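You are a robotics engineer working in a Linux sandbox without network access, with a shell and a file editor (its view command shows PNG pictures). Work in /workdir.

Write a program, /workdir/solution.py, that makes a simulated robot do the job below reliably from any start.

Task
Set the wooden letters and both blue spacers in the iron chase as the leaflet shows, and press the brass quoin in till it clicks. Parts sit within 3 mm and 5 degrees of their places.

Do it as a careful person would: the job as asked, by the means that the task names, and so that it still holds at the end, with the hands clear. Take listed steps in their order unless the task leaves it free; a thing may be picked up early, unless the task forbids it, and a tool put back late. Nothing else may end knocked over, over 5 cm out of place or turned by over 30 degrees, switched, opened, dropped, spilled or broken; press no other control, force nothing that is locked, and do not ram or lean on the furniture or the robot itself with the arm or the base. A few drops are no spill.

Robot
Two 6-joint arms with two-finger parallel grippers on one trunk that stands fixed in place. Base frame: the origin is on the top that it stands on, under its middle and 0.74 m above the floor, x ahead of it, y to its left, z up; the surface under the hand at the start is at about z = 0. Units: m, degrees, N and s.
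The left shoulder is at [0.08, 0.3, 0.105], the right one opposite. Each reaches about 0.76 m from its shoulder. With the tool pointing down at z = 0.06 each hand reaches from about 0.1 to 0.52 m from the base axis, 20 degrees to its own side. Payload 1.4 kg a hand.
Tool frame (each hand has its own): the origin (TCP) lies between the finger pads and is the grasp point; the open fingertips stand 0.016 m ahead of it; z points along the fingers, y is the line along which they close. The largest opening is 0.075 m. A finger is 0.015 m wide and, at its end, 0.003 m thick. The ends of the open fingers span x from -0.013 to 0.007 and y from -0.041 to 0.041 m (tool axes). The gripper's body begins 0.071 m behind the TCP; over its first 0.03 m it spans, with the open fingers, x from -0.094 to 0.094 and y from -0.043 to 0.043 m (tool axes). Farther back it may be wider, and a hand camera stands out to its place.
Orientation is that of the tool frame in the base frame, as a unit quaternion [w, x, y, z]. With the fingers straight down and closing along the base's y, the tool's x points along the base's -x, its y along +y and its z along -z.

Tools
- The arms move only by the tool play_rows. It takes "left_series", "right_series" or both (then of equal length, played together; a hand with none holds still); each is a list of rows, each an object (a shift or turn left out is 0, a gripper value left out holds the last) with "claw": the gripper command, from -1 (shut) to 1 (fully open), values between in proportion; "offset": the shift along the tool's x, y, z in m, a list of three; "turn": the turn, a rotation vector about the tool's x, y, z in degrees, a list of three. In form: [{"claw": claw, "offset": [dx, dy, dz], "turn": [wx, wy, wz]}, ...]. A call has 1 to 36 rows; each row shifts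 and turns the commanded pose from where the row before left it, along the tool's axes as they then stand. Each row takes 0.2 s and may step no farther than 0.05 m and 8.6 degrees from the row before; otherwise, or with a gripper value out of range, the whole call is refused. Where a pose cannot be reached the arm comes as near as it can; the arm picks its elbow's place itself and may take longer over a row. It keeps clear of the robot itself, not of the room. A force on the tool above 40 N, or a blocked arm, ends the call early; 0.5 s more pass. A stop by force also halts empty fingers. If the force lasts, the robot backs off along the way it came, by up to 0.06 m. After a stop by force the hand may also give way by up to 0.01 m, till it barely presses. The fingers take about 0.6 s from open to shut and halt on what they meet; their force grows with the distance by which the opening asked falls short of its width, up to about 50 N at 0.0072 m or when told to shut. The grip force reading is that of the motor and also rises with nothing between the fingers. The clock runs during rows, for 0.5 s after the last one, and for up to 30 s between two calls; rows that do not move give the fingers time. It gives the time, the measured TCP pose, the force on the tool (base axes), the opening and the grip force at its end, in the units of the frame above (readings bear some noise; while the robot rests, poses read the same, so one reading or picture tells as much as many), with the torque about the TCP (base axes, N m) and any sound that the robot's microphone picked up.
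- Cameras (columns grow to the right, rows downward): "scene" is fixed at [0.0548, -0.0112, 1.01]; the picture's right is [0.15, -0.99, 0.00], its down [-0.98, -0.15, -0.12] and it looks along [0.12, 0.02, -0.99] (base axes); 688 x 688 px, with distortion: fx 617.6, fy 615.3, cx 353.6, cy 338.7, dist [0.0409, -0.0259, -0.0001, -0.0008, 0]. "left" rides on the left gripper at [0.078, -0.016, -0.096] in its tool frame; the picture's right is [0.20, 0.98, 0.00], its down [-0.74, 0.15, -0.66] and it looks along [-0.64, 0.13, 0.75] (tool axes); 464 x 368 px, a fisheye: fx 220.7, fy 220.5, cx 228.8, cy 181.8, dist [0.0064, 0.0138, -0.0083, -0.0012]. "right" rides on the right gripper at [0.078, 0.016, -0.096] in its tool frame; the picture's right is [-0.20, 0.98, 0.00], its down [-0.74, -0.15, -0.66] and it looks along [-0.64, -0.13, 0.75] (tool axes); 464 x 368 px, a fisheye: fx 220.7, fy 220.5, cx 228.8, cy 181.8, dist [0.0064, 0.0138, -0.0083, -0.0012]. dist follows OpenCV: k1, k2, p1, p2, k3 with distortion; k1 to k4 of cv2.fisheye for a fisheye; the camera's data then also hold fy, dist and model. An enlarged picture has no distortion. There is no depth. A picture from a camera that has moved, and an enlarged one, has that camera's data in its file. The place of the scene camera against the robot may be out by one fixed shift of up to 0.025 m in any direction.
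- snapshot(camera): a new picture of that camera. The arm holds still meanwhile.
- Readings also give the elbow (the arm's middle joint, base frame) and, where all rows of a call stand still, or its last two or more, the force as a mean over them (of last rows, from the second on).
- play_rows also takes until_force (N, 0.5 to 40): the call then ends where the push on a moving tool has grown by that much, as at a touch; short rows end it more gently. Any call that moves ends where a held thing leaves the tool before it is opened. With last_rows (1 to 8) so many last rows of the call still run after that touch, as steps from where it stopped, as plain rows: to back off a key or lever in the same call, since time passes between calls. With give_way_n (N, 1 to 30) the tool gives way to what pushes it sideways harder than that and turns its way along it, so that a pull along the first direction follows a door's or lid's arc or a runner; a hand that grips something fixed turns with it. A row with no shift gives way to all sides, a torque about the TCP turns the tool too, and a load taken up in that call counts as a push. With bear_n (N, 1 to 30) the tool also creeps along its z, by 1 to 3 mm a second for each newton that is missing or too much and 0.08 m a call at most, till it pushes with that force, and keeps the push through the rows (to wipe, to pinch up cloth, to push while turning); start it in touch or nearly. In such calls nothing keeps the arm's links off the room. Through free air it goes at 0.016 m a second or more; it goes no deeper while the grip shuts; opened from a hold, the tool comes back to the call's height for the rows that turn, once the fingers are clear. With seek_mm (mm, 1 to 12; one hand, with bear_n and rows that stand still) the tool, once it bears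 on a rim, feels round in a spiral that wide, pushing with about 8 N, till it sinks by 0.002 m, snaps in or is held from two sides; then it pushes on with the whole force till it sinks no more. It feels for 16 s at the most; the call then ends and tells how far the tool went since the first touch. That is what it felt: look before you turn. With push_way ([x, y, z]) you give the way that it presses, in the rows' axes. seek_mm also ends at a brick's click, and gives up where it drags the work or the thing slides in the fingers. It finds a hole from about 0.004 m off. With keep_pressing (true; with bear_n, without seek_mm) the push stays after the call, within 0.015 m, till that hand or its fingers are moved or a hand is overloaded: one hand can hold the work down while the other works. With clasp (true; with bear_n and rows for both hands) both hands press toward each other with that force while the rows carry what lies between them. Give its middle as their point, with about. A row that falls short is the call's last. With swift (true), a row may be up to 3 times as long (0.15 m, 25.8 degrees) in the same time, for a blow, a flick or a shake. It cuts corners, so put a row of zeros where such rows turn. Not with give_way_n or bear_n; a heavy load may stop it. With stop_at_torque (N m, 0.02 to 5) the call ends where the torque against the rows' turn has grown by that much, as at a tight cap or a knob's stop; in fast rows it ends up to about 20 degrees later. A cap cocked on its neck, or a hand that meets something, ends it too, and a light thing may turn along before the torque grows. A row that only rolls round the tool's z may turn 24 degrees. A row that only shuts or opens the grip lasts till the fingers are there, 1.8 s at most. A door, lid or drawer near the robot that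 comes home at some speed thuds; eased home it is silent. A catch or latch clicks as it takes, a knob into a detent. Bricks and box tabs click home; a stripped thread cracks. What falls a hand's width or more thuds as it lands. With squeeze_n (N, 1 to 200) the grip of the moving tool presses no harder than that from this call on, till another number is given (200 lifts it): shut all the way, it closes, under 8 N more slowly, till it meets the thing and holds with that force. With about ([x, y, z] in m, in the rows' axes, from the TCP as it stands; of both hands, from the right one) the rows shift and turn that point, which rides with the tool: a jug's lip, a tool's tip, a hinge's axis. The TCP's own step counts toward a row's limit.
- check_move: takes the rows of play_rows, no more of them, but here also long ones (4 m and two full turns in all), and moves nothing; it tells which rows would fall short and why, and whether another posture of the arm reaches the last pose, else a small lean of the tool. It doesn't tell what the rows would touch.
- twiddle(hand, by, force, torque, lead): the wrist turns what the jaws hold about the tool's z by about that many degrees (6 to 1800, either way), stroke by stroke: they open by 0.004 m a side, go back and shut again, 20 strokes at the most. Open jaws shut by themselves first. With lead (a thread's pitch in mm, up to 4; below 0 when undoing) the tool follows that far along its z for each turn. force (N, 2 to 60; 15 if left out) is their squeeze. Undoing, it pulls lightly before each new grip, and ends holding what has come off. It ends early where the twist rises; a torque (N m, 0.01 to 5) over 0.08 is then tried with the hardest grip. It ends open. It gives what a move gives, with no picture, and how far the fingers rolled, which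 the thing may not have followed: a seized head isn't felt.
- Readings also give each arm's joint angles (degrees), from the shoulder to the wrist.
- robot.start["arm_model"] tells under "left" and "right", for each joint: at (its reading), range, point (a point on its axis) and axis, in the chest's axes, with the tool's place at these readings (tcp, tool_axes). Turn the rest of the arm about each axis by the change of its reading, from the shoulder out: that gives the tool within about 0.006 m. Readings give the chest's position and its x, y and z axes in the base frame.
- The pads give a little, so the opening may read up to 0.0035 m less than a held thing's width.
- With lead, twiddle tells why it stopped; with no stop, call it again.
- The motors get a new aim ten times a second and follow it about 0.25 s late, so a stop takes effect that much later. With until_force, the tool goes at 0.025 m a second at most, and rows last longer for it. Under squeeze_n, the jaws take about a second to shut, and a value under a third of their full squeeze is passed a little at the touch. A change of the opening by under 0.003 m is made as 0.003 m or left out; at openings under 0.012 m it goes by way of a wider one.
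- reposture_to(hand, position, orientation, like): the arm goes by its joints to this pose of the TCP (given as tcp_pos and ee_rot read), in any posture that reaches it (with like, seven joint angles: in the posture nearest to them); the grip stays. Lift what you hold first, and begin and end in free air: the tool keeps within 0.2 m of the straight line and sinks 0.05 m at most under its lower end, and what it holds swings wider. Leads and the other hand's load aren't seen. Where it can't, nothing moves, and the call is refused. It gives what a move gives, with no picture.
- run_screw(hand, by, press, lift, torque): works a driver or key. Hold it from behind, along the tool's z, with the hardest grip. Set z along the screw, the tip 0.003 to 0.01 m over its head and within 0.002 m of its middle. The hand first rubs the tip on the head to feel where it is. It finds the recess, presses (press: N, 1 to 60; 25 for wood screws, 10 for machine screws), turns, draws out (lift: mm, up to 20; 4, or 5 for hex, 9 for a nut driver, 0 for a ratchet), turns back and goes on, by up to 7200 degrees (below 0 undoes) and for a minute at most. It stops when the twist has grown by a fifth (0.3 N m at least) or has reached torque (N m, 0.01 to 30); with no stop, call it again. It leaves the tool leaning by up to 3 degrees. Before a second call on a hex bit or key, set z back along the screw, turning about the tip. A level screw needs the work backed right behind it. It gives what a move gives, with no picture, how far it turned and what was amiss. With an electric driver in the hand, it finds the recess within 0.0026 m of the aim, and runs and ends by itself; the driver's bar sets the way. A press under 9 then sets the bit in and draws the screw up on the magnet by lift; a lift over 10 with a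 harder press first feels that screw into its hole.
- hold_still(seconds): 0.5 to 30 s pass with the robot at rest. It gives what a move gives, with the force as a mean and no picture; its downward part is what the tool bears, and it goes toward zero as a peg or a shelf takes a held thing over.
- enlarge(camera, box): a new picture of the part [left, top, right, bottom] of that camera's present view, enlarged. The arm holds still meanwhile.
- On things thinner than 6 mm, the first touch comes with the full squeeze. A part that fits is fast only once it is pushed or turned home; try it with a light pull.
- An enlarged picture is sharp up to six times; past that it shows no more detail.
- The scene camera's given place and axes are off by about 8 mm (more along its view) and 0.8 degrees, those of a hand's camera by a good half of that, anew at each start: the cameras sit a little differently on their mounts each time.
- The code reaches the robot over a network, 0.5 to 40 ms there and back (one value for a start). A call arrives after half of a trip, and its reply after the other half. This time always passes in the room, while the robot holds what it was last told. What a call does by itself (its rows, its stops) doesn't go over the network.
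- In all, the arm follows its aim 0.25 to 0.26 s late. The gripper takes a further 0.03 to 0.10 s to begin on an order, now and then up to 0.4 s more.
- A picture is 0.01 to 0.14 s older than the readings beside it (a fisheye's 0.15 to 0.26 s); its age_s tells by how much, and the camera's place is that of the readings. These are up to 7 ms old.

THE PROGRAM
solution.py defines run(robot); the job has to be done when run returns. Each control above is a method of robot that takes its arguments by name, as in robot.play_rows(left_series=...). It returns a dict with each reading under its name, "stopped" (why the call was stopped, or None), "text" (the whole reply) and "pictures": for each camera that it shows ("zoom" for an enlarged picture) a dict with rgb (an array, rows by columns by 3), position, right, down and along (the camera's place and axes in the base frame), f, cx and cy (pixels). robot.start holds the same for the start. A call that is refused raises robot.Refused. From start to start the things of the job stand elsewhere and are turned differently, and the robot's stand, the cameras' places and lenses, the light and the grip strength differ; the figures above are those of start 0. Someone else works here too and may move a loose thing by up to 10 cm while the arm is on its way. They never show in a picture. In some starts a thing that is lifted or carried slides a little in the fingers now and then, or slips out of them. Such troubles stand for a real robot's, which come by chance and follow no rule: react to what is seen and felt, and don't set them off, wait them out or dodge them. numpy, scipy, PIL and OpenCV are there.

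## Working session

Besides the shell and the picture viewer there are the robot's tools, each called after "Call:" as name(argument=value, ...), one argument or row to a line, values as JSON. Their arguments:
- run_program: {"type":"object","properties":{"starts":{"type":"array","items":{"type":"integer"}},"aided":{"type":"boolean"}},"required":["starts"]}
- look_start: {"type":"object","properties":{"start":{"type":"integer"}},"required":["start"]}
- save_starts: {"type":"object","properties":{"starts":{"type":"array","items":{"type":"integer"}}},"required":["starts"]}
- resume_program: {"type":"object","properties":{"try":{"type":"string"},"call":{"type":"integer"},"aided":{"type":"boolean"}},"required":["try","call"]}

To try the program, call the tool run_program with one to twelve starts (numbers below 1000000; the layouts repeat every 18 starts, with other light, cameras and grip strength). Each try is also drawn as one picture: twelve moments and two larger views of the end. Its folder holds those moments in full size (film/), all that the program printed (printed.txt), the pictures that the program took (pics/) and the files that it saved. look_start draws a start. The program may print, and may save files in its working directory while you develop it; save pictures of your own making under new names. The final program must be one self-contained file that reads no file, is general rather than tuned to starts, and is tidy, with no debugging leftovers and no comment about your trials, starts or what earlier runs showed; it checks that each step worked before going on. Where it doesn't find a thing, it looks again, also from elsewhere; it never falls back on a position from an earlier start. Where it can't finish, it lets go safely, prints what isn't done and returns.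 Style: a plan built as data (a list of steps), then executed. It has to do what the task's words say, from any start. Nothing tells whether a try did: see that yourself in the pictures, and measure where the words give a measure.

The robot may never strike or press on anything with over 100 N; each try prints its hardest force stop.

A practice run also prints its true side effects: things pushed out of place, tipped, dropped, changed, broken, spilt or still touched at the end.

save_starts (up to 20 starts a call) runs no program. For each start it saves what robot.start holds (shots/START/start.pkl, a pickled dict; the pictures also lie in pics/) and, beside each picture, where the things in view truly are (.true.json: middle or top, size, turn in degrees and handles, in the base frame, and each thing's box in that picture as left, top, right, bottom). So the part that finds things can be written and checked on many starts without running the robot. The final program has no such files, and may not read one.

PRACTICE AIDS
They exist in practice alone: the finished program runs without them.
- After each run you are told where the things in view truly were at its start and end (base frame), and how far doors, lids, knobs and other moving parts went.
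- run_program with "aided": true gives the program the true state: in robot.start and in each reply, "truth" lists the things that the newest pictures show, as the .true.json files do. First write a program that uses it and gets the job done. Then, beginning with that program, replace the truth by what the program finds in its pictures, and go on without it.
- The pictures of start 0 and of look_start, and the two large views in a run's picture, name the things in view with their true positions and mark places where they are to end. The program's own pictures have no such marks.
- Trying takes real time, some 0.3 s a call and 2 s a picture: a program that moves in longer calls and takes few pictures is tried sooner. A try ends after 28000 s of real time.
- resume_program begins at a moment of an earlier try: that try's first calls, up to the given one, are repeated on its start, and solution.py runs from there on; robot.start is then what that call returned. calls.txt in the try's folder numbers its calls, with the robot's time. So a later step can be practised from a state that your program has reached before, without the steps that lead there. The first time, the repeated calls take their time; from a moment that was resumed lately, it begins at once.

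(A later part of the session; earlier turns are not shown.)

Call:
run_program(
  starts=[48,49,50,51,52,53],
  aided=true,
)

```text
start 48: the program ran to its end; ended at 695 s after 515 calls; force stops 0; side effects: none; picture: runs/035_start48/film.png
truly, at the start (base frame, m): blue spacer middle [0.311, 0.173, 0.01], turned 34.0 degrees; letter e block middle [0.298, 0.028, 0.012], turned 117.0 degrees; letter l block middle [0.132, -0.049, 0.012], turned -42.0 degrees; letter i block middle [0.173, -0.187, 0.012], turned -16.0 degrees; letter g block middle [0.39, 0.216, 0.012], turned 75.0 degrees; letter a block middle [0.276, 0.337, 0.012], turned -30.0 degrees; letter r block middle [0.375, 0.07, 0.012], turned -176.0 degrees; letter f block middle [0.279, 0.276, 0.012], turned -37.0 degrees; blue spacer middle [0.321, -0.173, 0.01], turned -157.0 degrees; spring quoin middle [0.334, -0.052, 0.01], turned 74.0 degrees; paper fence middle [0.377, 0.41, 0.008], turned -90.0 degrees; thumb nut middle [0.292, 0.405, 0.008], turned -90.0 degrees; bearing cap middle [0.392, 0.47, 0.008], turned -93.0 degrees; bearing block middle [0.298, 0.47, 0.018], turned -88.0 degrees; leaflet middle [0.559, 0.119, 0.133], turned -97.0 degrees; thumb nut middle [0.207, 0.405, 0.008], turned -90.0 degrees
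truly, at the end (base frame, m): blue spacer middle [0.227, 0.178, 0.016], turned -90.0 degrees; letter e block middle [0.227, 0.156, 0.018], turned -90.0 degrees; letter l block middle [0.227, 0.136, 0.018], turned -90.0 degrees; letter i block middle [0.227, 0.12, 0.018], turned 90.0 degrees; letter g block middle [0.227, 0.1, 0.018], turned -90.0 degrees; letter a block middle [0.227, 0.072, 0.018], turned -90.0 degrees; letter r block middle [0.227, 0.045, 0.018], turned -90.0 degrees; letter f block middle [0.227, 0.024, 0.018], turned -90.0 degrees; blue spacer middle [0.227, 0.003, 0.016], turned -89.0 degrees; spring quoin middle [0.227, -0.019, 0.016], turned 90.0 degrees; bearing block middle [0.206, 0.53, 0.018], turned -92.0 degrees; bearing block middle [0.206, 0.47, 0.018], turned -92.0 degrees; bearing block middle [0.298, 0.53, 0.018], turned -88.0 degrees; bearing block middle [0.298, 0.47, 0.018], turned -88.0 degrees; thumb nut middle [0.207, 0.405, 0.008], turned -90.0 degrees; thumb nut middle [0.292, 0.405, 0.008], turned -90.0 degrees
set the spacer in place 1: the spacer is not where it was
Done.

start 49: the program ran to its end; ended at 708 s after 526 calls; force stops 0; side effects: none; picture: runs/035_start49/film.png
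truly, at the start (base frame, m): blue spacer middle [0.193, 0.041, 0.01], turned 143.0 degrees; letter e block middle [0.467, 0.09, 0.012], turned -20.0 degrees; letter l block middle [0.212, -0.171, 0.012], turned 3.0 degrees; letter i block middle [0.212, -0.011, 0.012], turned 114.0 degrees; letter g block middle [0.455, 0.241, 0.012], turned -27.0 degrees; letter a block middle [0.138, 0.198, 0.012], turned 105.0 degrees; letter r block middle [0.417, -0.026, 0.012], turned 68.0 degrees; letter f block middle [0.337, 0.141, 0.012], turned 174.0 degrees; blue spacer middle [0.254, -0.208, 0.01], turned 15.0 degrees; spring quoin middle [0.363, 0.047, 0.01], turned 78.0 degrees; paper fence middle [0.427, 0.46, 0.008], turned -90.0 degrees; thumb nut middle [0.342, 0.455, 0.008], turned -90.0 degrees; thumb nut middle [0.257, 0.455, 0.008], turned -90.0 degrees; bearing block middle [0.348, 0.52, 0.018], turned -88.0 degrees; bearing cap middle [0.442, 0.52, 0.008], turned -93.0 degrees; leaflet middle [0.613, 0.124, 0.133], turned -92.0 degrees
truly, at the end (base frame, m): blue spacer middle [0.277, 0.228, 0.016], turned -90.0 degrees; letter e block middle [0.277, 0.206, 0.018], turned -90.0 degrees; letter l block middle [0.277, 0.186, 0.018], turned -90.0 degrees; letter i block middle [0.277, 0.17, 0.018], turned 90.0 degrees; letter g block middle [0.277, 0.15, 0.018], turned -90.0 degrees; letter a block middle [0.277, 0.122, 0.018], turned -90.0 degrees; letter r block middle [0.277, 0.095, 0.018], turned -90.0 degrees; letter f block middle [0.277, 0.074, 0.018], turned -90.0 degrees; blue spacer middle [0.277, 0.054, 0.016], turned 90.0 degrees; spring quoin middle [0.277, 0.031, 0.016], turned 90.0 degrees; bearing block middle [0.256, 0.52, 0.018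], turned -92.0 degrees; thumb nut middle [0.257, 0.455, 0.008], turned -90.0 degrees; bearing block middle [0.348, 0.52, 0.018], turned -88.0 degrees; thumb nut middle [0.342, 0.455, 0.008], turned -90.0 degrees; bearing cap middle [0.442, 0.58, 0.008], turned -93.0 degrees; bearing cap middle [0.442, 0.52, 0.008], turned -93.0 degrees
set the E in place 2: the E is not where it was
Done.

start 50: the program ran to its end; ended at 610 s after 477 calls; force stops 0; side effects: none; picture: runs/035_start50/film.png
truly, at the start (base frame, m): blue spacer middle [0.411, 0.003, 0.01], turned -53.0 degrees; letter e block middle [0.417, 0.321, 0.012], turned 46.0 degrees; letter l block middle [0.338, -0.225, 0.012], turned 152.0 degrees; letter i block middle [0.057, -0.094, 0.012], turned -2.0 degrees; letter g block middle [0.43, 0.243, 0.012], turned 55.0 degrees; letter a block middle [0.308, 0.266, 0.012], turned -119.0 degrees; letter r block middle [0.251, -0.121, 0.012], turned -131.0 degrees; letter f block middle [0.172, 0.339, 0.012], turned 74.0 degrees; blue spacer middle [0.347, -0.142, 0.01], turned -61.0 degrees; spring quoin middle [0.153, 0.061, 0.01], turned 154.0 degrees; paper fence middle [0.427, 0.41, 0.008], turned -90.0 degrees; thumb nut middle [0.342, 0.405, 0.008], turned -90.0 degrees; bearing block middle [0.348, 0.47, 0.018], turned -88.0 degrees; thumb nut middle [0.257, 0.405, 0.008], turned -90.0 degrees; bearing cap middle [0.442, 0.47, 0.008], turned -93.0 degrees; bearing block middle [0.256, 0.47, 0.018], turned -92.0 degrees
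truly, at the end (base frame, m): blue spacer middle [0.277, 0.178, 0.016], turned -90.0 degrees; letter e block middle [0.277, 0.156, 0.018], turned -90.0 degrees; letter l block middle [0.277, 0.136, 0.018], turned -90.0 degrees; letter i block middle [0.277, 0.12, 0.018], turned -90.0 degrees; letter g block middle [0.277, 0.1, 0.018], turned -90.0 degrees; letter a block middle [0.277, 0.072, 0.018], turned -90.0 degrees; letter r block middle [0.277, 0.045, 0.018], turned -90.0 degrees; letter f block middle [0.277, 0.024, 0.018], turned -90.0 degrees; blue spacer middle [0.277, 0.004, 0.016], turned -90.0 degrees; spring quoin middle [0.277, -0.019, 0.016], turned 90.0 degrees; bearing block middle [0.256, 0.53, 0.018], turned -92.0 degrees; bearing block middle [0.256, 0.47, 0.018], turned -92.0 degrees; bearing block middle [0.348, 0.53, 0.018], turned -88.0 degrees; thumb nut middle [0.257, 0.405, 0.008], turned -90.0 degrees; bearing block middle [0.348, 0.47, 0.018], turned -88.0 degrees; thumb nut middle [0.342, 0.405, 0.008], turned -90.0 degrees
Done.

start 51: the program ran to its end; ended at 677 s after 509 calls; force stops 0; side effects: none; picture: runs/035_start51/film.png
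truly, at the start (base frame, m): blue spacer middle [0.113, 0.165, 0.01], turned -111.0 degrees; letter e block middle [0.183, 0.025, 0.012], turned -86.0 degrees; letter l block middle [0.378, -0.138, 0.012], turned 58.0 degrees; letter i block middle [0.366, 0.061, 0.012], turned 87.0 degrees; letter g block middle [0.217, 0.212, 0.012], turned 31.0 degrees; letter a block middle [0.408, 0.245, 0.012], turned -111.0 degrees; letter r block middle [0.422, 0.034, 0.012], turned -124.0 degrees; letter f block middle [0.352, 0.005, 0.012], turned -120.0 degrees; blue spacer middle [0.206, -0.106, 0.01], turned 56.0 degrees; spring quoin middle [0.261, -0.195, 0.01], turned 161.0 degrees; paper fence middle [0.427, 0.36, 0.008], turned -90.0 degrees; thumb nut middle [0.342, 0.355, 0.008], turned -90.0 degrees; bearing block middle [0.348, 0.42, 0.018], turned -88.0 degrees; bearing cap middle [0.442, 0.42, 0.008], turned -93.0 degrees; thumb nut middle [0.257, 0.355, 0.008], turned -90.0 degrees; bearing block middle [0.256, 0.42, 0.018], turned -92.0 degrees
truly, at the end (base frame, m): blue spacer middle [0.277, -0.046, 0.016], turned -90.0 degrees; letter e block middle [0.277, 0.106, 0.018], turned -90.0 degrees; letter l block middle [0.277, 0.086, 0.018], turned -90.0 degrees; letter i block middle [0.277, 0.07, 0.018], turned 90.0 degrees; letter g block middle [0.277, 0.05, 0.018], turned -90.0 degrees; letter a block middle [0.277, 0.022, 0.018], turned -90.0 degrees; letter r block middle [0.277, -0.005, 0.018], turned -90.0 degrees; letter f block middle [0.277, -0.026, 0.018], turned -90.0 degrees; blue spacer middle [0.277, 0.128, 0.016], turned 90.0 degrees; spring quoin middle [0.277, -0.069, 0.016], turned -90.0 degrees; bearing block middle [0.256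, 0.48, 0.018], turned -92.0 degrees; bearing block middle [0.256, 0.42, 0.018], turned -92.0 degrees; bearing block middle [0.348, 0.48, 0.018], turned -88.0 degrees; bearing block middle [0.348, 0.42, 0.018], turned -88.0 degrees; thumb nut middle [0.257, 0.355, 0.008], turned -90.0 degrees; thumb nut middle [0.342, 0.355, 0.008], turned -90.0 degrees
Done.

start 52: the program ran to its end; ended at 1012 s after 917 calls; force stops 0; side effects: none; picture: runs/035_start52/film.png
truly, at the start (base frame, m): blue spacer middle [0.253, 0.225, 0.01], turned -74.0 degrees; letter e block middle [0.21, 0.091, 0.012], turned 145.0 degrees; letter l block middle [0.268, -0.232, 0.012], turned -151.0 degrees; letter i block middle [0.193, -0.056, 0.012], turned 99.0 degrees; letter g block middle [0.356, 0.157, 0.012], turned 24.0 degrees; letter a block middle [0.333, -0.226, 0.012], turned -55.0 degrees; letter r block middle [0.189, -0.153, 0.012], turned 102.0 degrees; letter f block middle [0.328, 0.292, 0.012], turned -142.0 degrees; blue spacer middle [0.372, 0.062, 0.01], turned 171.0 degrees; spring quoin middle [0.291, -0.154, 0.01], turned 55.0 degrees; paper fence middle [0.427, 0.36, 0.008], turned -90.0 degrees; thumb nut middle [0.342, 0.355, 0.008], turned -90.0 degrees; bearing block middle [0.348, 0.42, 0.018], turned -88.0 degrees; bearing cap middle [0.442, 0.42, 0.008], turned -93.0 degrees; thumb nut middle [0.257, 0.355, 0.008], turned -90.0 degrees; bearing block middle [0.256, 0.42, 0.018], turned -92.0 degrees
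truly, at the end (base frame, m): blue spacer middle [0.277, 0.128, 0.016], turned -90.0 degrees; letter e block middle [0.277, 0.106, 0.018], turned -90.0 degrees; letter l block middle [0.277, 0.086, 0.018], turned -90.0 degrees; letter i block middle [0.277, 0.07, 0.018], turned 90.0 degrees; letter g block middle [0.277, 0.05, 0.018], turned -90.0 degrees; letter a block middle [0.277, 0.022, 0.018], turned -90.0 degrees; letter r block middle [0.277, -0.005, 0.018], turned -90.0 degrees; letter f block middle [0.277, -0.027, 0.018], turned -90.0 degrees; blue spacer middle [0.277, -0.047, 0.016], turned 90.0 degrees; spring quoin middle [0.277, -0.069, 0.016], turned 90.0 degrees; bearing block middle [0.256, 0.48, 0.018], turned -92.0 degrees; bearing block middle [0.256, 0.42, 0.018], turned -92.0 degrees; bearing block middle [0.348, 0.48, 0.018], turned -88.0 degrees; bearing block middle [0.348, 0.42, 0.018], turned -88.0 degrees; thumb nut middle [0.257, 0.355, 0.008], turned -90.0 degrees; thumb nut middle [0.342, 0.355, 0.008], turned -90.0 degrees
set the spacer in place 1: the spacer is not where it was
Done.

start 53: the program ran to its end; ended at 685 s after 528 calls; force stops 0; side effects: none; picture: runs/035_start53/film.png
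truly, at the start (base frame, m): blue spacer middle [0.358, 0.192, 0.01], turned 98.0 degrees; letter e block middle [0.454, 0.137, 0.012], turned 13.0 degrees; letter l block middle [0.123, -0.051, 0.012], turned -9.0 degrees; letter i block middle [0.319, 0.24, 0.012], turned -43.0 degrees; letter g block middle [0.209, -0.027, 0.012], turned 163.0 degrees; letter a block middle [0.326, -0.188, 0.012], turned 145.0 degrees; letter r block middle [0.287, -0.284, 0.012], turned 25.0 degrees; letter f block middle [0.278, 0.286, 0.012], turned 90.0 degrees; blue spacer middle [0.2, -0.174, 0.01], turned -169.0 degrees; spring quoin middle [0.412, -0.045, 0.01], turned 10.0 degrees; paper fence middle [0.427, 0.36, 0.008], turned -90.0 degrees; thumb nut middle [0.342, 0.355, 0.008], turned -90.0 degrees; bearing block middle [0.348, 0.42, 0.018], turned -88.0 degrees; bearing cap middle [0.442, 0.42, 0.008], turned -93.0 degrees; thumb nut middle [0.257, 0.355, 0.008], turned -90.0 degrees; bearing block middle [0.256, 0.42, 0.018], turned -92.0 degrees
truly, at the end (base frame, m): blue spacer middle [0.277, 0.128, 0.016], turned 90.0 degrees; letter e block middle [0.277, 0.106, 0.018], turned -90.0 degrees; letter l block middle [0.277, 0.085, 0.018], turned -90.0 degrees; letter i block middle [0.277, 0.07, 0.018], turned -90.0 degrees; letter g block middle [0.277, 0.05, 0.018], turned -90.0 degrees; letter a block middle [0.277, 0.022, 0.018], turned -90.0 degrees; letter r block middle [0.277, -0.005, 0.018], turned -90.0 degrees; letter f block middle [0.277, -0.027, 0.018], turned -90.0 degrees; blue spacer middle [0.277, -0.047, 0.016], turned -90.0 degrees; spring quoin middle [0.277, -0.069, 0.016], turned 90.0 degrees; bearing block middle [0.256, 0.42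, 0.018], turned -92.0 degrees; bearing block middle [0.348, 0.42, 0.018], turned -88.0 degrees; thumb nut middle [0.257, 0.355, 0.008], turned -90.0 degrees; thumb nut middle [0.342, 0.355, 0.008], turned -90.0 degrees; bearing cap middle [0.442, 0.42, 0.008], turned -93.0 degrees; paper fence middle [0.427, 0.36, 0.008], turned -90.0 degrees
Done.
```

```bash
cd /workdir && ls && cat build.sh && cat dev/sum.sh && dev/sum.sh 035 | head -150
```

```text
build.sh
dbg.txt
dev
pics
runs
shots
solution.py
src
start0
#!/bin/bash
# ./build.sh [dev [inject-file]]
cd /workdir
if [ "$1" = dev ]; then
  cat src/[a-y]_*.py > dev/full.py
  cat dev/full.py dev/z_debug.py $2 > solution.py
else cat src/[a-y]_*.py > solution.py; fi
python3 -c "exec(open('solution.py').read())"
#!/bin/bash
# dev/sum.sh 019
for d in /workdir/runs/$1_start*; do echo "== $d"; grep -hE "UNSEEN|TROUBLE|EXAMINE|INJECT|Traceback|NOTE|REFUSED|UNSEEN|END|Error|stopover|roll|aside" $d/dbg.txt | cut -c1-${2:-220}; grep -h "  row" $d/dbg.txt | tail -1 | cut -c1-400; tail -1 $d/printed.txt | cut -c1-200; done
== /workdir/runs/035_start48
[ 68  84.2 p38] TROUBLE the spacer is not where it was
[116 141.3 p52] PLAN 1 E stopover left cost 0.32 0.0 w 22 from [310.28  18.76   0.  ] 118 to [328.  10.   0.] 0 up [0. 0. 1.] [0. 0. 1.] t 2.2
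[180 231.5 p75] PLAN 2 L stopover right cost 0.22 0.0 w 20 from [143.7  -58.33   0.  ] -42 to [ 180. -112.    0.] 0 up [0. 0. 1.] [0. 0. 1.] t 1.5
[508 681.0 p193] NOTE play_rows None ['heard: snap']
[515 694.8 p195] END 407 46 MB 195
[515 694.8 p195]   row [('spacer', 0.94, -0.0, 0.0), ('E', 0.98, -0.1, 0.0), ('L', 0.68, -0.2, 0.0), ('I', 0.74, -0.4, 0.0), ('G', 0.82, -0.3, 0.0), ('A', 0.78, -0.7, 0.0), ('R', 0.85, -0.7, 0.0), ('F', 0.78, -0.9, 0.0), ('spacer', 0.94, -1.1, 0.0), ('quoin', 0.72, 0.2, -0.0)]
Done.
== /workdir/runs/035_start49
[108 136.8 p53] TROUBLE the E is not where it was
[265 342.6 p112] PLAN 5 A stopover left cost 18.16 1.99 w 29 from [130.24 198.96   0.  ] 104 to [158. 108.   0.] 60 up [0. 0. 1.] [0. 0. 1.] t 4.6
[359 478.3 p146] PLAN 7 F stopover left cost 0.31 0.0 w 18 from [329.27 140.93   0.  ] 174 to [178. 102.   0.] 0 up [0. 0. 1.] [0. 0. 1.] t 2.3
[519 695.8 p202] NOTE play_rows None ['heard: snap']
[526 708.3 p204] END 418 47 MB 188
[526 708.3 p204]   row [('spacer', 0.94, -0.1, 0.0), ('E', 0.98, -0.1, 0.0), ('L', 0.76, -0.1, 0.0), ('I', 0.75, -0.3, -0.0), ('G', 0.85, -0.3, -0.0), ('A', 0.87, -0.6, 0.0), ('R', 0.85, -0.7, 0.0), ('F', 0.82, -1.0, -0.0), ('spacer', 0.67, -1.2, 0.0), ('quoin', 0.59, 0.3, 0.0)]
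Done.
== /workdir/runs/035_start50
[470 597.7 p182] NOTE play_rows None ['heard: snap']
[477 610.2 p184] END 374 46 MB 196
[477 610.2 p184]   row [('spacer', 0.92, 0.2, 0.0), ('E', 0.97, 0.1, 0.0), ('L', 0.76, -0.0, 0.0), ('I', 0.7, -0.2, 0.0), ('G', 0.83, -0.2, 0.0), ('A', 0.9, -0.5, 0.0), ('R', 0.83, -0.5, 0.0), ('F', 0.79, -0.9, 0.0), ('spacer', 1.0, -1.0, 0.0), ('quoin', 0.91, 0.4, 0.0)]
Done.
== /workdir/runs/035_start51
[142 171.3 p68] PLAN 2 L stopover right cost 0.39 0.0 w 20 from [ 370.03 -137.3     0.  ] 57 to [ 180. -102.    0.] 30 up [0. 0. 1.] [0. 0. 1.] t 2.9
[389 502.4 p160] PLAN 8 spacer stopover right cost 25.03 1.39 w 22 from [107.5  169.72   0.  ] 69 to [114.  80.   0.] 90 up [0. 0. 1.] [0. 0. 1.] t 5.9
[502 664.2 p198] NOTE play_rows None ['heard: snap']
[509 676.8 p200] END 399 43 MB 193
[509 676.8 p200]   row [('spacer', 0.9, 0.1, 0.0), ('E', 0.97, 0.0, 0.0), ('L', 0.73, -0.0, 0.0), ('I', 0.71, -0.3, 0.0), ('G', 0.84, -0.2, 0.0), ('A', 0.8, -0.6, 0.0), ('R', 0.85, -0.6, 0.0), ('F', 0.77, -0.9, 0.0), ('spacer', 1.0, -1.1, 0.0), ('quoin', 0.74, 0.4, 0.0)]
Done.
== /workdir/runs/035_start52
[ 35  13.4 p29]   UNSEEN [('letter l block', [0.268, -0.232, 0.012], -151.0, 0), ('spring quoin', [0.291, -0.154, 0.01], 55.0, 0)]
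[ 63  49.2 p47]   UNSEEN [('letter l block', [0.268, -0.232, 0.012], -151.0, 0), ('letter r block', [0.189, -0.153, 0.012], 102.0, 0), ('spring quoin', [0.291, -0.154, 0.01], 55.0, 0)]
[ 93  80.6 p67]   UNSEEN [('letter l block', [0.268, -0.232, 0.012], -151.0, 0), ('letter r block', [0.189, -0.153, 0.012], 102.0, 0), ('spring quoin', [0.291, -0.154, 0.01], 55.0, 0)]
[ 98  97.2 p68] TROUBLE the spacer is not where it was
[120 105.4 p86]   UNSEEN [('letter l block', [0.268, -0.232, 0.012], -151.0, 0), ('letter r block', [0.189, -0.153, 0.012], 102.0, 0), ('spring quoin', [0.291, -0.154, 0.01], 55.0, 0)]
[173 159.1 p116]   UNSEEN [('letter l block', [0.268, -0.232, 0.012], -151.0, 0), ('letter r block', [0.189, -0.153, 0.012], 102.0, 0), ('spring quoin', [0.291, -0.154, 0.01], 55.0, 0)]
[262 278.6 p148] EXAMINE 3 [('R', 0.67, 0.21, [0.0, 0.0, 1.0], 'TRUE err [-0.88  1.9  -0.6 ] yaw -0.5 tilt 0')]
[268 288.6 p151] PLAN 2 L stopover right cost 2.91 1.16 w 20 from [ 279.56 -237.95    0.  ] -151 to [198.  10.   0.] -120 up [0. 0. 1.] [0. 0. 1.] t 4.7
[313 335.0 p177]   UNSEEN [('spring quoin', [0.291, -0.154, 0.01], 55.0, 0)]
[518 539.7 p291] PLAN 6 R stopover left cost 3.47 1.16 w 25 from [ 201.03 -159.26    0.  ] 102 to [170. -42.   0.] 180 up [0. 0. 1.] [0. 0. 1.] t 3.7
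[565 590.2 p318]   UNSEEN [('spring quoin', [0.291, -0.154, 0.01], 55.0, 0)]
[612 638.4 p344]   UNSEEN [('spring quoin', [0.291, -0.154, 0.01], 55.0, 0)]
[612 638.4 p344] PLAN 7 F stopover left cost 0.47 0.0 w 18 from [341.39 282.43   0.  ] -142 to [200.  96.   0.] 150 up [0. 0. 1.] [0. 0. 1.] t 3.1
[655 682.0 p369]   UNSEEN [('spring quoin', [0.291, -0.154, 0.01], 55.0, 0)]
[705 731.6 p397]   UNSEEN [('spring quoin', [0.291, -0.154, 0.01], 55.0, 0)]
[751 776.6 p423]   UNSEEN [('spring quoin', [0.291, -0.154, 0.01], 55.0, 0)]
[796 829.2 p444]   UNSEEN [('spring quoin', [0.291, -0.154, 0.01], 55.0, 0)]
[826 881.4 p450] PLAN 9 quoin stopover right cost 2.74 1.16 w 20 from [ 302.65 -163.28    0.  ] 51 to [198. -22.   0.] 60 up [0. 0. 1.] [0. 0. 1.] t 3.3
[910 998.4 p478] NOTE play_rows None ['heard: snap']
[917 1012.1 p480] END 762 124 MB 213
[917 1012.1 p480]   row [('spacer', 0.97, 0.1, 0.0), ('E', 0.97, -0.8, 0.0), ('L', 0.74, -1.1, 0.0), ('I', 0.92, -1.4, 0.0), ('G', 0.84, -1.3, 0.0), ('A', 0.81, -1.2, 0.0), ('R', 0.87, -1.5, 0.0), ('F', 0.85, -2.0, 0.0), ('spacer', 0.97, -1.8, 0.0), ('quoin', 0.94, -1.6, 0.0)]
Done.
== /workdir/runs/035_start53
[127 163.6 p60] PLAN 2 L stopover right cost 0.11 0.0 w 20 from [113.08 -49.8    0.  ] -9 to [116. -90.   0.] 0 up [0. 0. 1.] [0. 0. 1.] t 2.1
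[327 405.8 p130] PLAN 6 R stopover right cost 0.43 0.0 w 25 from [ 278.59 -281.52    0.  ] 25 to [176. -94.   0.] 0 up [0. 0. 1.] [0. 0. 1.] t 2.7
[521 671.9 p200] NOTE play_rows None ['heard: snap']
[528 684.5 p202] END 404 45 MB 189
[528 684.5 p202]   row [('spacer', 0.97, -0.0, 0.0), ('E', 1.0, 0.2, 0.0), ('L', 0.79, 0.1, 0.0), ('I', 0.74, 0.0, 0.0), ('G', 0.85, 0.1, 0.0), ('A', 0.72, -0.2, 0.0), ('R', 0.88, -0.0, 0.0), ('F', 1.0, -0.4, -0.0), ('spacer', 0.89, 0.3, 0.0), ('quoin', 0.83, 0.4, 0.0)]
Done.
```

```bash
cd /workdir && wc -l src/*.py && cat src/g_job.py
```

```text
   68 src/a_geometry.py
  252 src/b_shapes.py
  239 src/c_vision.py
  250 src/d_arm.py
  289 src/e_bench.py
  259 src/f_plan.py
  360 src/g_job.py
 1717 total


# ------------------------------------------------------------------ the job

CRUISE = 0.073          # on the way, the TCP is this high at least
CLEAR = 0.045           # and so is every bit of the hand and its load
SLOW = 0.012            # metres a row, near things
HOVER = RIM - FLOOR + 3 * MM
HARDEST_PRESS = 34      # newtons
ASIDE = READY + [20 * DEG, 0, 0, 0, 0, 0]
HIDING_PLACES = [(x, side * y) for x, y in [(0.22, 0.42), (0.38, 0.4), (0.4, 0.15), (0.15, 0.12)] for side in (-1, 1)]


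def gripped(part, tool):
    """The part in the tool frame, as the shut fingers turn it flat to their pads and centre it."""
    part = Part(part.kind, inv(tool) @ part.pose).squared(np.eye(3)[1])
    return Part(part.kind, pose((0, -part.corners[:, 1].mean(), 0)) @ part.pose)


def backed_off(tool, by):
    """The pose lifted along the planes of the finger pads."""
    return pose((UP - tool[:3, 1] * tool[2, 1]) * by) @ tool


def aloft(arm, tool):
    """The pose raised so that it passes over everything on the table."""
    return raised(tool, max(CRUISE - tool[2, 3], CLEAR - apply(tool, arm.outline)[:, 2].min(), 0))


class Compositor:
    def __init__(self, robot):
        self.robot = robot
        self.arms = [Arm(robot, side) for side in ("left", "right")]
        self.bench = Bench(robot)
        self.planner = Planner(self.bench, self.arms)
        self.locked = False

    # getting about

    def rise(self, arm):
        if arm.aim is None:
            arm.take_aim()
        above = aloft(arm, arm.tool)
        if above[2, 3] > arm.tool[2, 3] + 5 * MM:
            arm.go(above, 0.02)

    def head_for(self, arm, q):
        """Goes up, and on to where the way to the joints q is straight and free."""
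        self.rise(arm)
        if arm.parked:
            arm.glide(ASIDE)
        for stop in self.planner.route(arm, q) if self.bench.surveyed else []:
            arm.glide(stop)

    def travel(self, arm, goal):
        """Goes to above the goal, once the other arm is out of the way."""
        self.park(self.arms[arm is self.arms[0]])
        above = aloft(arm, goal)
        self.head_for(arm, arm.solve(above)[0])
        arm.go(above)

    def park(self, arm):
        if not arm.parked:
            folded = np.r_[min(arm.links[0], ASIDE[0]), READY[1:]]
            self.head_for(arm, folded)
            arm.glide(folded)
            arm.glide(PARKED)

    def settle(self, arm, goal, measure, slack):
        """Brings the hand to a goal that is measured anew after each move. The slack is along the tool's axes."""
        for _ in range(4):
            arm.go(goal(), SLOW)
            measure()
            miss = np.max(np.abs(gap(np.eye(4), inv(goal()) @ arm.tool)) / slack)
            if miss < 1:
                break
        if miss > 2.5:
            raise Trouble(f"the {arm.side} hand did not get to its place")

    # looking

    def see(self, arm, part):
        """Measures the hand and a part that stands on the bench against each other."""
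        things = self.bench.things
        seen = fit_part(part, ON_TABLE, arm.look(things).behind(t for t in things if t is not part))
        if seen.match < 0.3:
            self.bench.loose.remove(part)
            self.bench.doubted.append(part.centre)
            raise Trouble(f"the {part.kind} is not where it was")
        part.pose = seen.pose

    def see_held(self, arm):
        """Measures where the hand is, and whether the part has slid in its fingers. Gives the part's pose.
        Distance from the camera is seen poorly, so only a slide that shows in the picture is believed,
        and one across the fingers, or a turn, only where the part's top faces the hand."""
        view, held = arm.look(self.bench.things).view, arm.held
        if arm.opening < 5 * MM:
            raise Trouble(f"the {held.kind} has slipped out of the fingers")
        fingers = [solid_moved(solid, np.eye(4), 0.5 * MM) for solid in gripper_shape(arm.opening).solids]
        shot = Shot(view, arm.mount, fingers).behind(Part(t.kind, inv(arm.tool) @ t.pose) for t in self.bench.things)
        seen = fit_part(held, [0, 0, 4 * MM, 0, 0, 0], shot)
        if seen.match < 0.5 or norm(seen.centre - held.centre) > 5 * MM:
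            facing = held.pose[2, 2] < -0.85
            sigmas = np.array([facing * MM, 0, 1.5 * MM, 0, facing * 2 * DEG, 0])
            free = [fit_part(held, sigmas * k, shot) for k in (2, 6)]
            seen = max(seen, *free, key=lambda part: part.match)
        if seen.match < 0.35:
            raise Trouble(f"the {held.kind} has shifted in the fingers")
        if norm(shot.pixels(seen.corners) - shot.pixels(held.corners), axis=1).mean() > 2.8:
            arm.held = seen
        return arm.tool @ arm.held.pose

    def look_at(self, place, yaw):
        """A picture of a place from a hand that stands a little off it; none if no hand can get there."""
        way = self.planner.best_pose([flat(*place[:2], yaw, 0.085) @ pose((-0.04, 0, 0)) @ DOWN], WIDEST)
        if not way:
            return []
        arm, tool = way
        arm.open(WIDEST)
        self.travel(arm, tool)
        return [arm.look(self.bench.things)]

    def search(self):
        """Looks for lacking parts where the scene camera can't see, and at odd patches from all sides."""
        bench = self.bench
        for place in HIDING_PLACES:
            if not bench.odd and any(map(bench.lacks, ROW)):
                for shot in self.look_at(place, np.sign(place[1]) * 45 * DEG):
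                    bench.scan(TopView(shot), lambda _: shot)
        for shot, guesses in bench.odd:
            best = max(guesses, key=rating)
            if bench.lacks(best.kind):
                x, y, _ = min(best.pose[:3, :3].T, key=lambda axis: abs(axis[2]))
                shots = [shot.behind(bench.things) for yaw in np.arctan2(y, x) + YAWS[::3]
                         for shot in self.look_at(best.centre, yaw)]
                bench.examine(guesses, [shot, *shots])

    # handling parts

    def take(self, move):
        arm, part, grip = move.arm, move.part, move.grip
        arm.open(grip.opening)
        self.travel(arm, part.pose @ grip.tool)
        self.see(arm, part)
        spare = (grip.opening - grip.span) / 2
        for height, slack in (16 * MM, [3 * MM, spare / 2, 5 * MM]), (0, [2 * MM, spare / 2, 1.7 * MM]):
            self.settle(arm, lambda: backed_off(part.pose @ grip.tool, height), partial(self.see, arm, part),
                        np.r_[slack, [3 * DEG] * 3])
        arm.open(0)
        self.bench.loose.remove(part)
        if not grip.width - 4.5 * MM < arm.opening < grip.span + 2 * MM:
            arm.open(grip.opening)
            self.bench.doubted.append(part.centre)
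            raise Trouble(f"the fingers did not close on the {part.kind}")
        arm.held = gripped(part, arm.tool)
        self.rise(arm)
        self.see_held(arm)

    def tool_for(self, arm, goal):
        """The tool pose that has the held part at the goal."""
        tool = goal @ inv(arm.held.pose)
        if self.planner.room(apply(tool, gripper_points(arm.opening))) < -3 * MM:
            raise Trouble(f"the {arm.held.kind} has slid too far in the fingers")
        return tool

    def carry(self, arm, goal, slack):
        """Brings the held part to a pose in free air."""
        self.settle(arm, partial(self.tool_for, arm, goal), partial(self.see_held, arm), slack)

    def lower(self, arm, goal):
        """Brings the held part towards a pose where it may touch things. Gives the pose it has come to."""
        arm.go(self.tool_for(arm, goal), SLOW / 2, touching=True)
        return self.see_held(arm)

    def shove(self, arm, goal):
        """Pushes the held part along the chase, and the row before it, till it stands at the goal."""
        way = -self.bench.chase.pose[:3, 0]
        at = self.lower(arm, pose(way * 1.5 * MM) @ goal)
        for _ in range(4):
            if self.bench.along(at) < self.bench.along(goal) + 0.7 * MM:
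                break
            arm.push(way * 2.5 * MM)
            at = self.see_held(arm)

    def release(self, arm, opening):
        arm.go(arm.tool, touching=True)
        arm.held = None
        arm.open(opening)
        self.rise(arm)

    def put_down(self, arm, goal, opening):
        self.travel(arm, goal @ inv(arm.held.pose))
        self.see_held(arm)
        self.carry(arm, raised(goal, 6 * MM), np.r_[[6 * MM] * 3, [4 * DEG] * 3])
        if self.lower(arm, raised(goal, -MM))[2, 3] > goal[2, 3] + 6 * MM:
            raise Trouble(f"the {arm.held.kind} did not get down to the table")
        self.planner.stops.append(self.planner.stage(Part(arm.held.kind, goal)))
        self.release(arm, opening)

    def set_in(self, arm, seat, opening):
        """Lowers the held part into the chase and packs it against the row. A part that
        has no room to spare packs the row first, and goes down along its neighbour."""
        bench, kind = self.bench, arm.held.kind
        axis, across = bench.chase.pose[:3, :2].T
        packed = pose(axis * (PLACES[len(bench.row)] - bench.along(seat))) @ seat
        tight = bench.along(seat) + WIDTHS[kind] / 2 > WELL_HALF[0] - 3 * MM
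        self.travel(arm, seat @ inv(arm.held.pose))
        self.see_held(arm)
        self.carry(arm, raised(seat, HOVER + 14 * MM), np.r_[2.5 * MM, 3 * MM, 5 * MM, [4 * DEG] * 3])
        for offset in np.array([0, 0, 1.2, -1.2, 0.6, -0.6, 2.4, -2.4]) * MM:
            aside = pose(across * offset)
            self.carry(arm, aside @ raised(seat, HOVER), np.r_[2.5 * MM, 0.8 * MM, 2 * MM, [1.5 * DEG] * 3])
            if tight:
                self.shove(arm, aside @ raised(packed, HOVER))
            if self.lower(arm, aside @ (pose(-axis * MM) @ packed if tight else seat))[2, 3] < RIM - 3 * MM:
                break
        else:
            raise Trouble(f"the {kind} did not go into the chase")
        if not tight:
            self.shove(arm, raised(packed, 0.7 * MM))
        x = bench.along(arm.tool @ arm.held.pose)
        self.release(arm, opening)
        bench.row.append(Part(kind, pose(axis * (x - bench.along(seat))) @ seat))

    def let_go(self, arm):
        """Puts what the hand still holds down on the table, by feel."""
        arm.open(0)
        if arm.opening > 5 * MM:
            tool = self.planner.refuge(arm)
            self.planner.failed.append((arm, tool))
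            self.travel(arm, tool)
            arm.go(tool, SLOW, touching=True)
            self.release(arm, arm.opening + 12 * MM)
        arm.held = None

    # the steps of the plan

    def calibrate(self):
        """Each camera is fitted to its fingers, against another background if need be."""
        for arm in self.arms:
            for swing in 0, -20, -40, -70:
                if not arm.calibrated:
                    if swing:
                        arm.glide(READY + [swing * DEG, 0, 0, 0, 0, 0])
                    arm.calibrate()

    def find_hand(self, arm):
        """Learns where the hand truly is, from three looks at the chase and the parts."""
        side, (x, y) = np.sign(arm.points[0, 1]), self.bench.chase.pose[:2, 3]
        arm.forget()
        for dx, dy, yaw in (-0.02, 0.05, -70), (-0.07, 0.02, 0), (0.04, 0.1, -110):
            self.travel(arm, flat(x + dx, np.clip(side * y + dy, 0, 0.2) * side, side * yaw * DEG, 0.1) @ DOWN)
            arm.look(self.bench.things)

    def fill(self):
        """Brings the next part of the row one move nearer to its place."""
        bench, kind = self.bench, ROW[len(self.bench.row)]
        if bench.odd or all(part.kind != kind for part in bench.loose):
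            known = len(bench.parts)
            self.search()
            if len(bench.parts) > known:
                return
        if all(part.kind != kind for part in bench.loose):
            raise Trouble(f"the {kind} was not found")
        move = self.planner.next_move()
        tool = move.part.pose @ move.grip.tool
        try:
            self.take(move)
            tool = move.goal @ move.grip.tool
            (self.set_in if move.into_chase else self.put_down)(move.arm, move.goal, move.grip.opening)
        except Trouble:
            self.planner.failed.append((move.arm, tool))
            raise

    def lock(self):
        """Presses on the quoin with the shut fingertips, ever harder, till it clicks."""
        quoin, tip = self.bench.row[-1], pose(-TIP_CORNERS.mean(0))
        over = apply(quoin.pose, (0, 0, BODY + 8 * MM))
        way = self.planner.best_pose([pose(over, (0, 0, yaw)) @ DOWN @ tip for yaw in YAWS], 0, quoin)
        if not way:
            raise Trouble("no hand can reach the quoin")
        arm, tool = way
        self.planner.failed.append(way)
        arm.open(0)
        self.travel(arm, tool)
        arm.look(self.bench.things)
        for height in 6 * MM, -3 * MM:
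            self.settle(arm, lambda: raised(tool, height), partial(arm.look, self.bench.things),
                        np.r_[1.2 * MM, 1.2 * MM, 2 * MM, [2 * DEG] * 3])
        reply = arm.go(raised(tool, -10 * MM), SLOW / 2, touching=True)
        for _ in range(20):
            self.locked = any(sound in reply.get("heard", "") for sound in ("snap", "click"))
            if self.locked or norm(reply[arm.side + "_contact_force"]) > HARDEST_PRESS:
                break
            reply = arm.push(-3 * MM * UP)
        arm.go(tool, SLOW, touching=True)
        if not self.locked:
            raise Trouble("the quoin did not click")

    def stand_back(self):
        """Sets down what is still held, takes the hands away and looks the bench over."""
        for arm in self.arms:
            if arm.held:
                self.let_go(arm)
        for arm in self.arms:
            self.park(arm)
        if self.bench.chase:
            self.bench.survey()

    def give_up(self):
        """Lowers what is still held straight down till it touches, and leaves it there."""
        for arm in self.arms:
            if arm.held:
                rows = [{"offset": (arm.read[2, :3] * -0.005).tolist()}] * 30
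                arm.note(self.robot.play_rows(**{arm.side + "_series": rows}, until_force=12))
                arm.open(arm.opening + 12 * MM)
                arm.take_aim()


@dataclass
class Step:
    name: str
    act: callable
    done: callable
    tries: int


def make_plan(job):
    bench = job.bench
    return [Step("fit the hand cameras", job.calibrate, lambda: all(arm.calibrated for arm in job.arms), 2),
            Step("find the chase", bench.find_chase, lambda: bench.chase, 3),
            *(Step(f"find the {arm.side} hand", partial(job.find_hand, arm), lambda arm=arm: arm.trust >= 2, 6)
              for arm in job.arms),
            *(Step(f"set the {kind} in place {place}", job.fill, lambda place=place: len(bench.row) >= place, 24)
              for place, kind in enumerate(ROW, 1)),
            Step("press the quoin in", job.lock, lambda: job.locked, 3)]


def run(robot):
    """Always works on the first step that is not done, and looks the bench over after each."""
    def attempt(name, act):
        try:
            act()
        except (Trouble, robot.Refused, ValueError) as trouble:     # a fit to too little raises the last
            print(f"{name}: {trouble}")
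            for arm in job.arms:        # a stop of one arm moves the robot's aim for both
                arm.aim = None
            return False
        return True

    job = Compositor(robot)
    plan = make_plan(job)
    while (to_do := [step for step in plan if not step.done()]) and to_do[0].tries and not job.locked:
        to_do[0].tries -= 1
        attempt(to_do[0].name, to_do[0].act)
        if not any(attempt("stand back", job.stand_back) for _ in range(5)):
            attempt("let go", job.give_up)
            break
    left = [step.name for step in plan if not step.done()]
    print("Not done: " + ", ".join(left) if left else "Done.")
```

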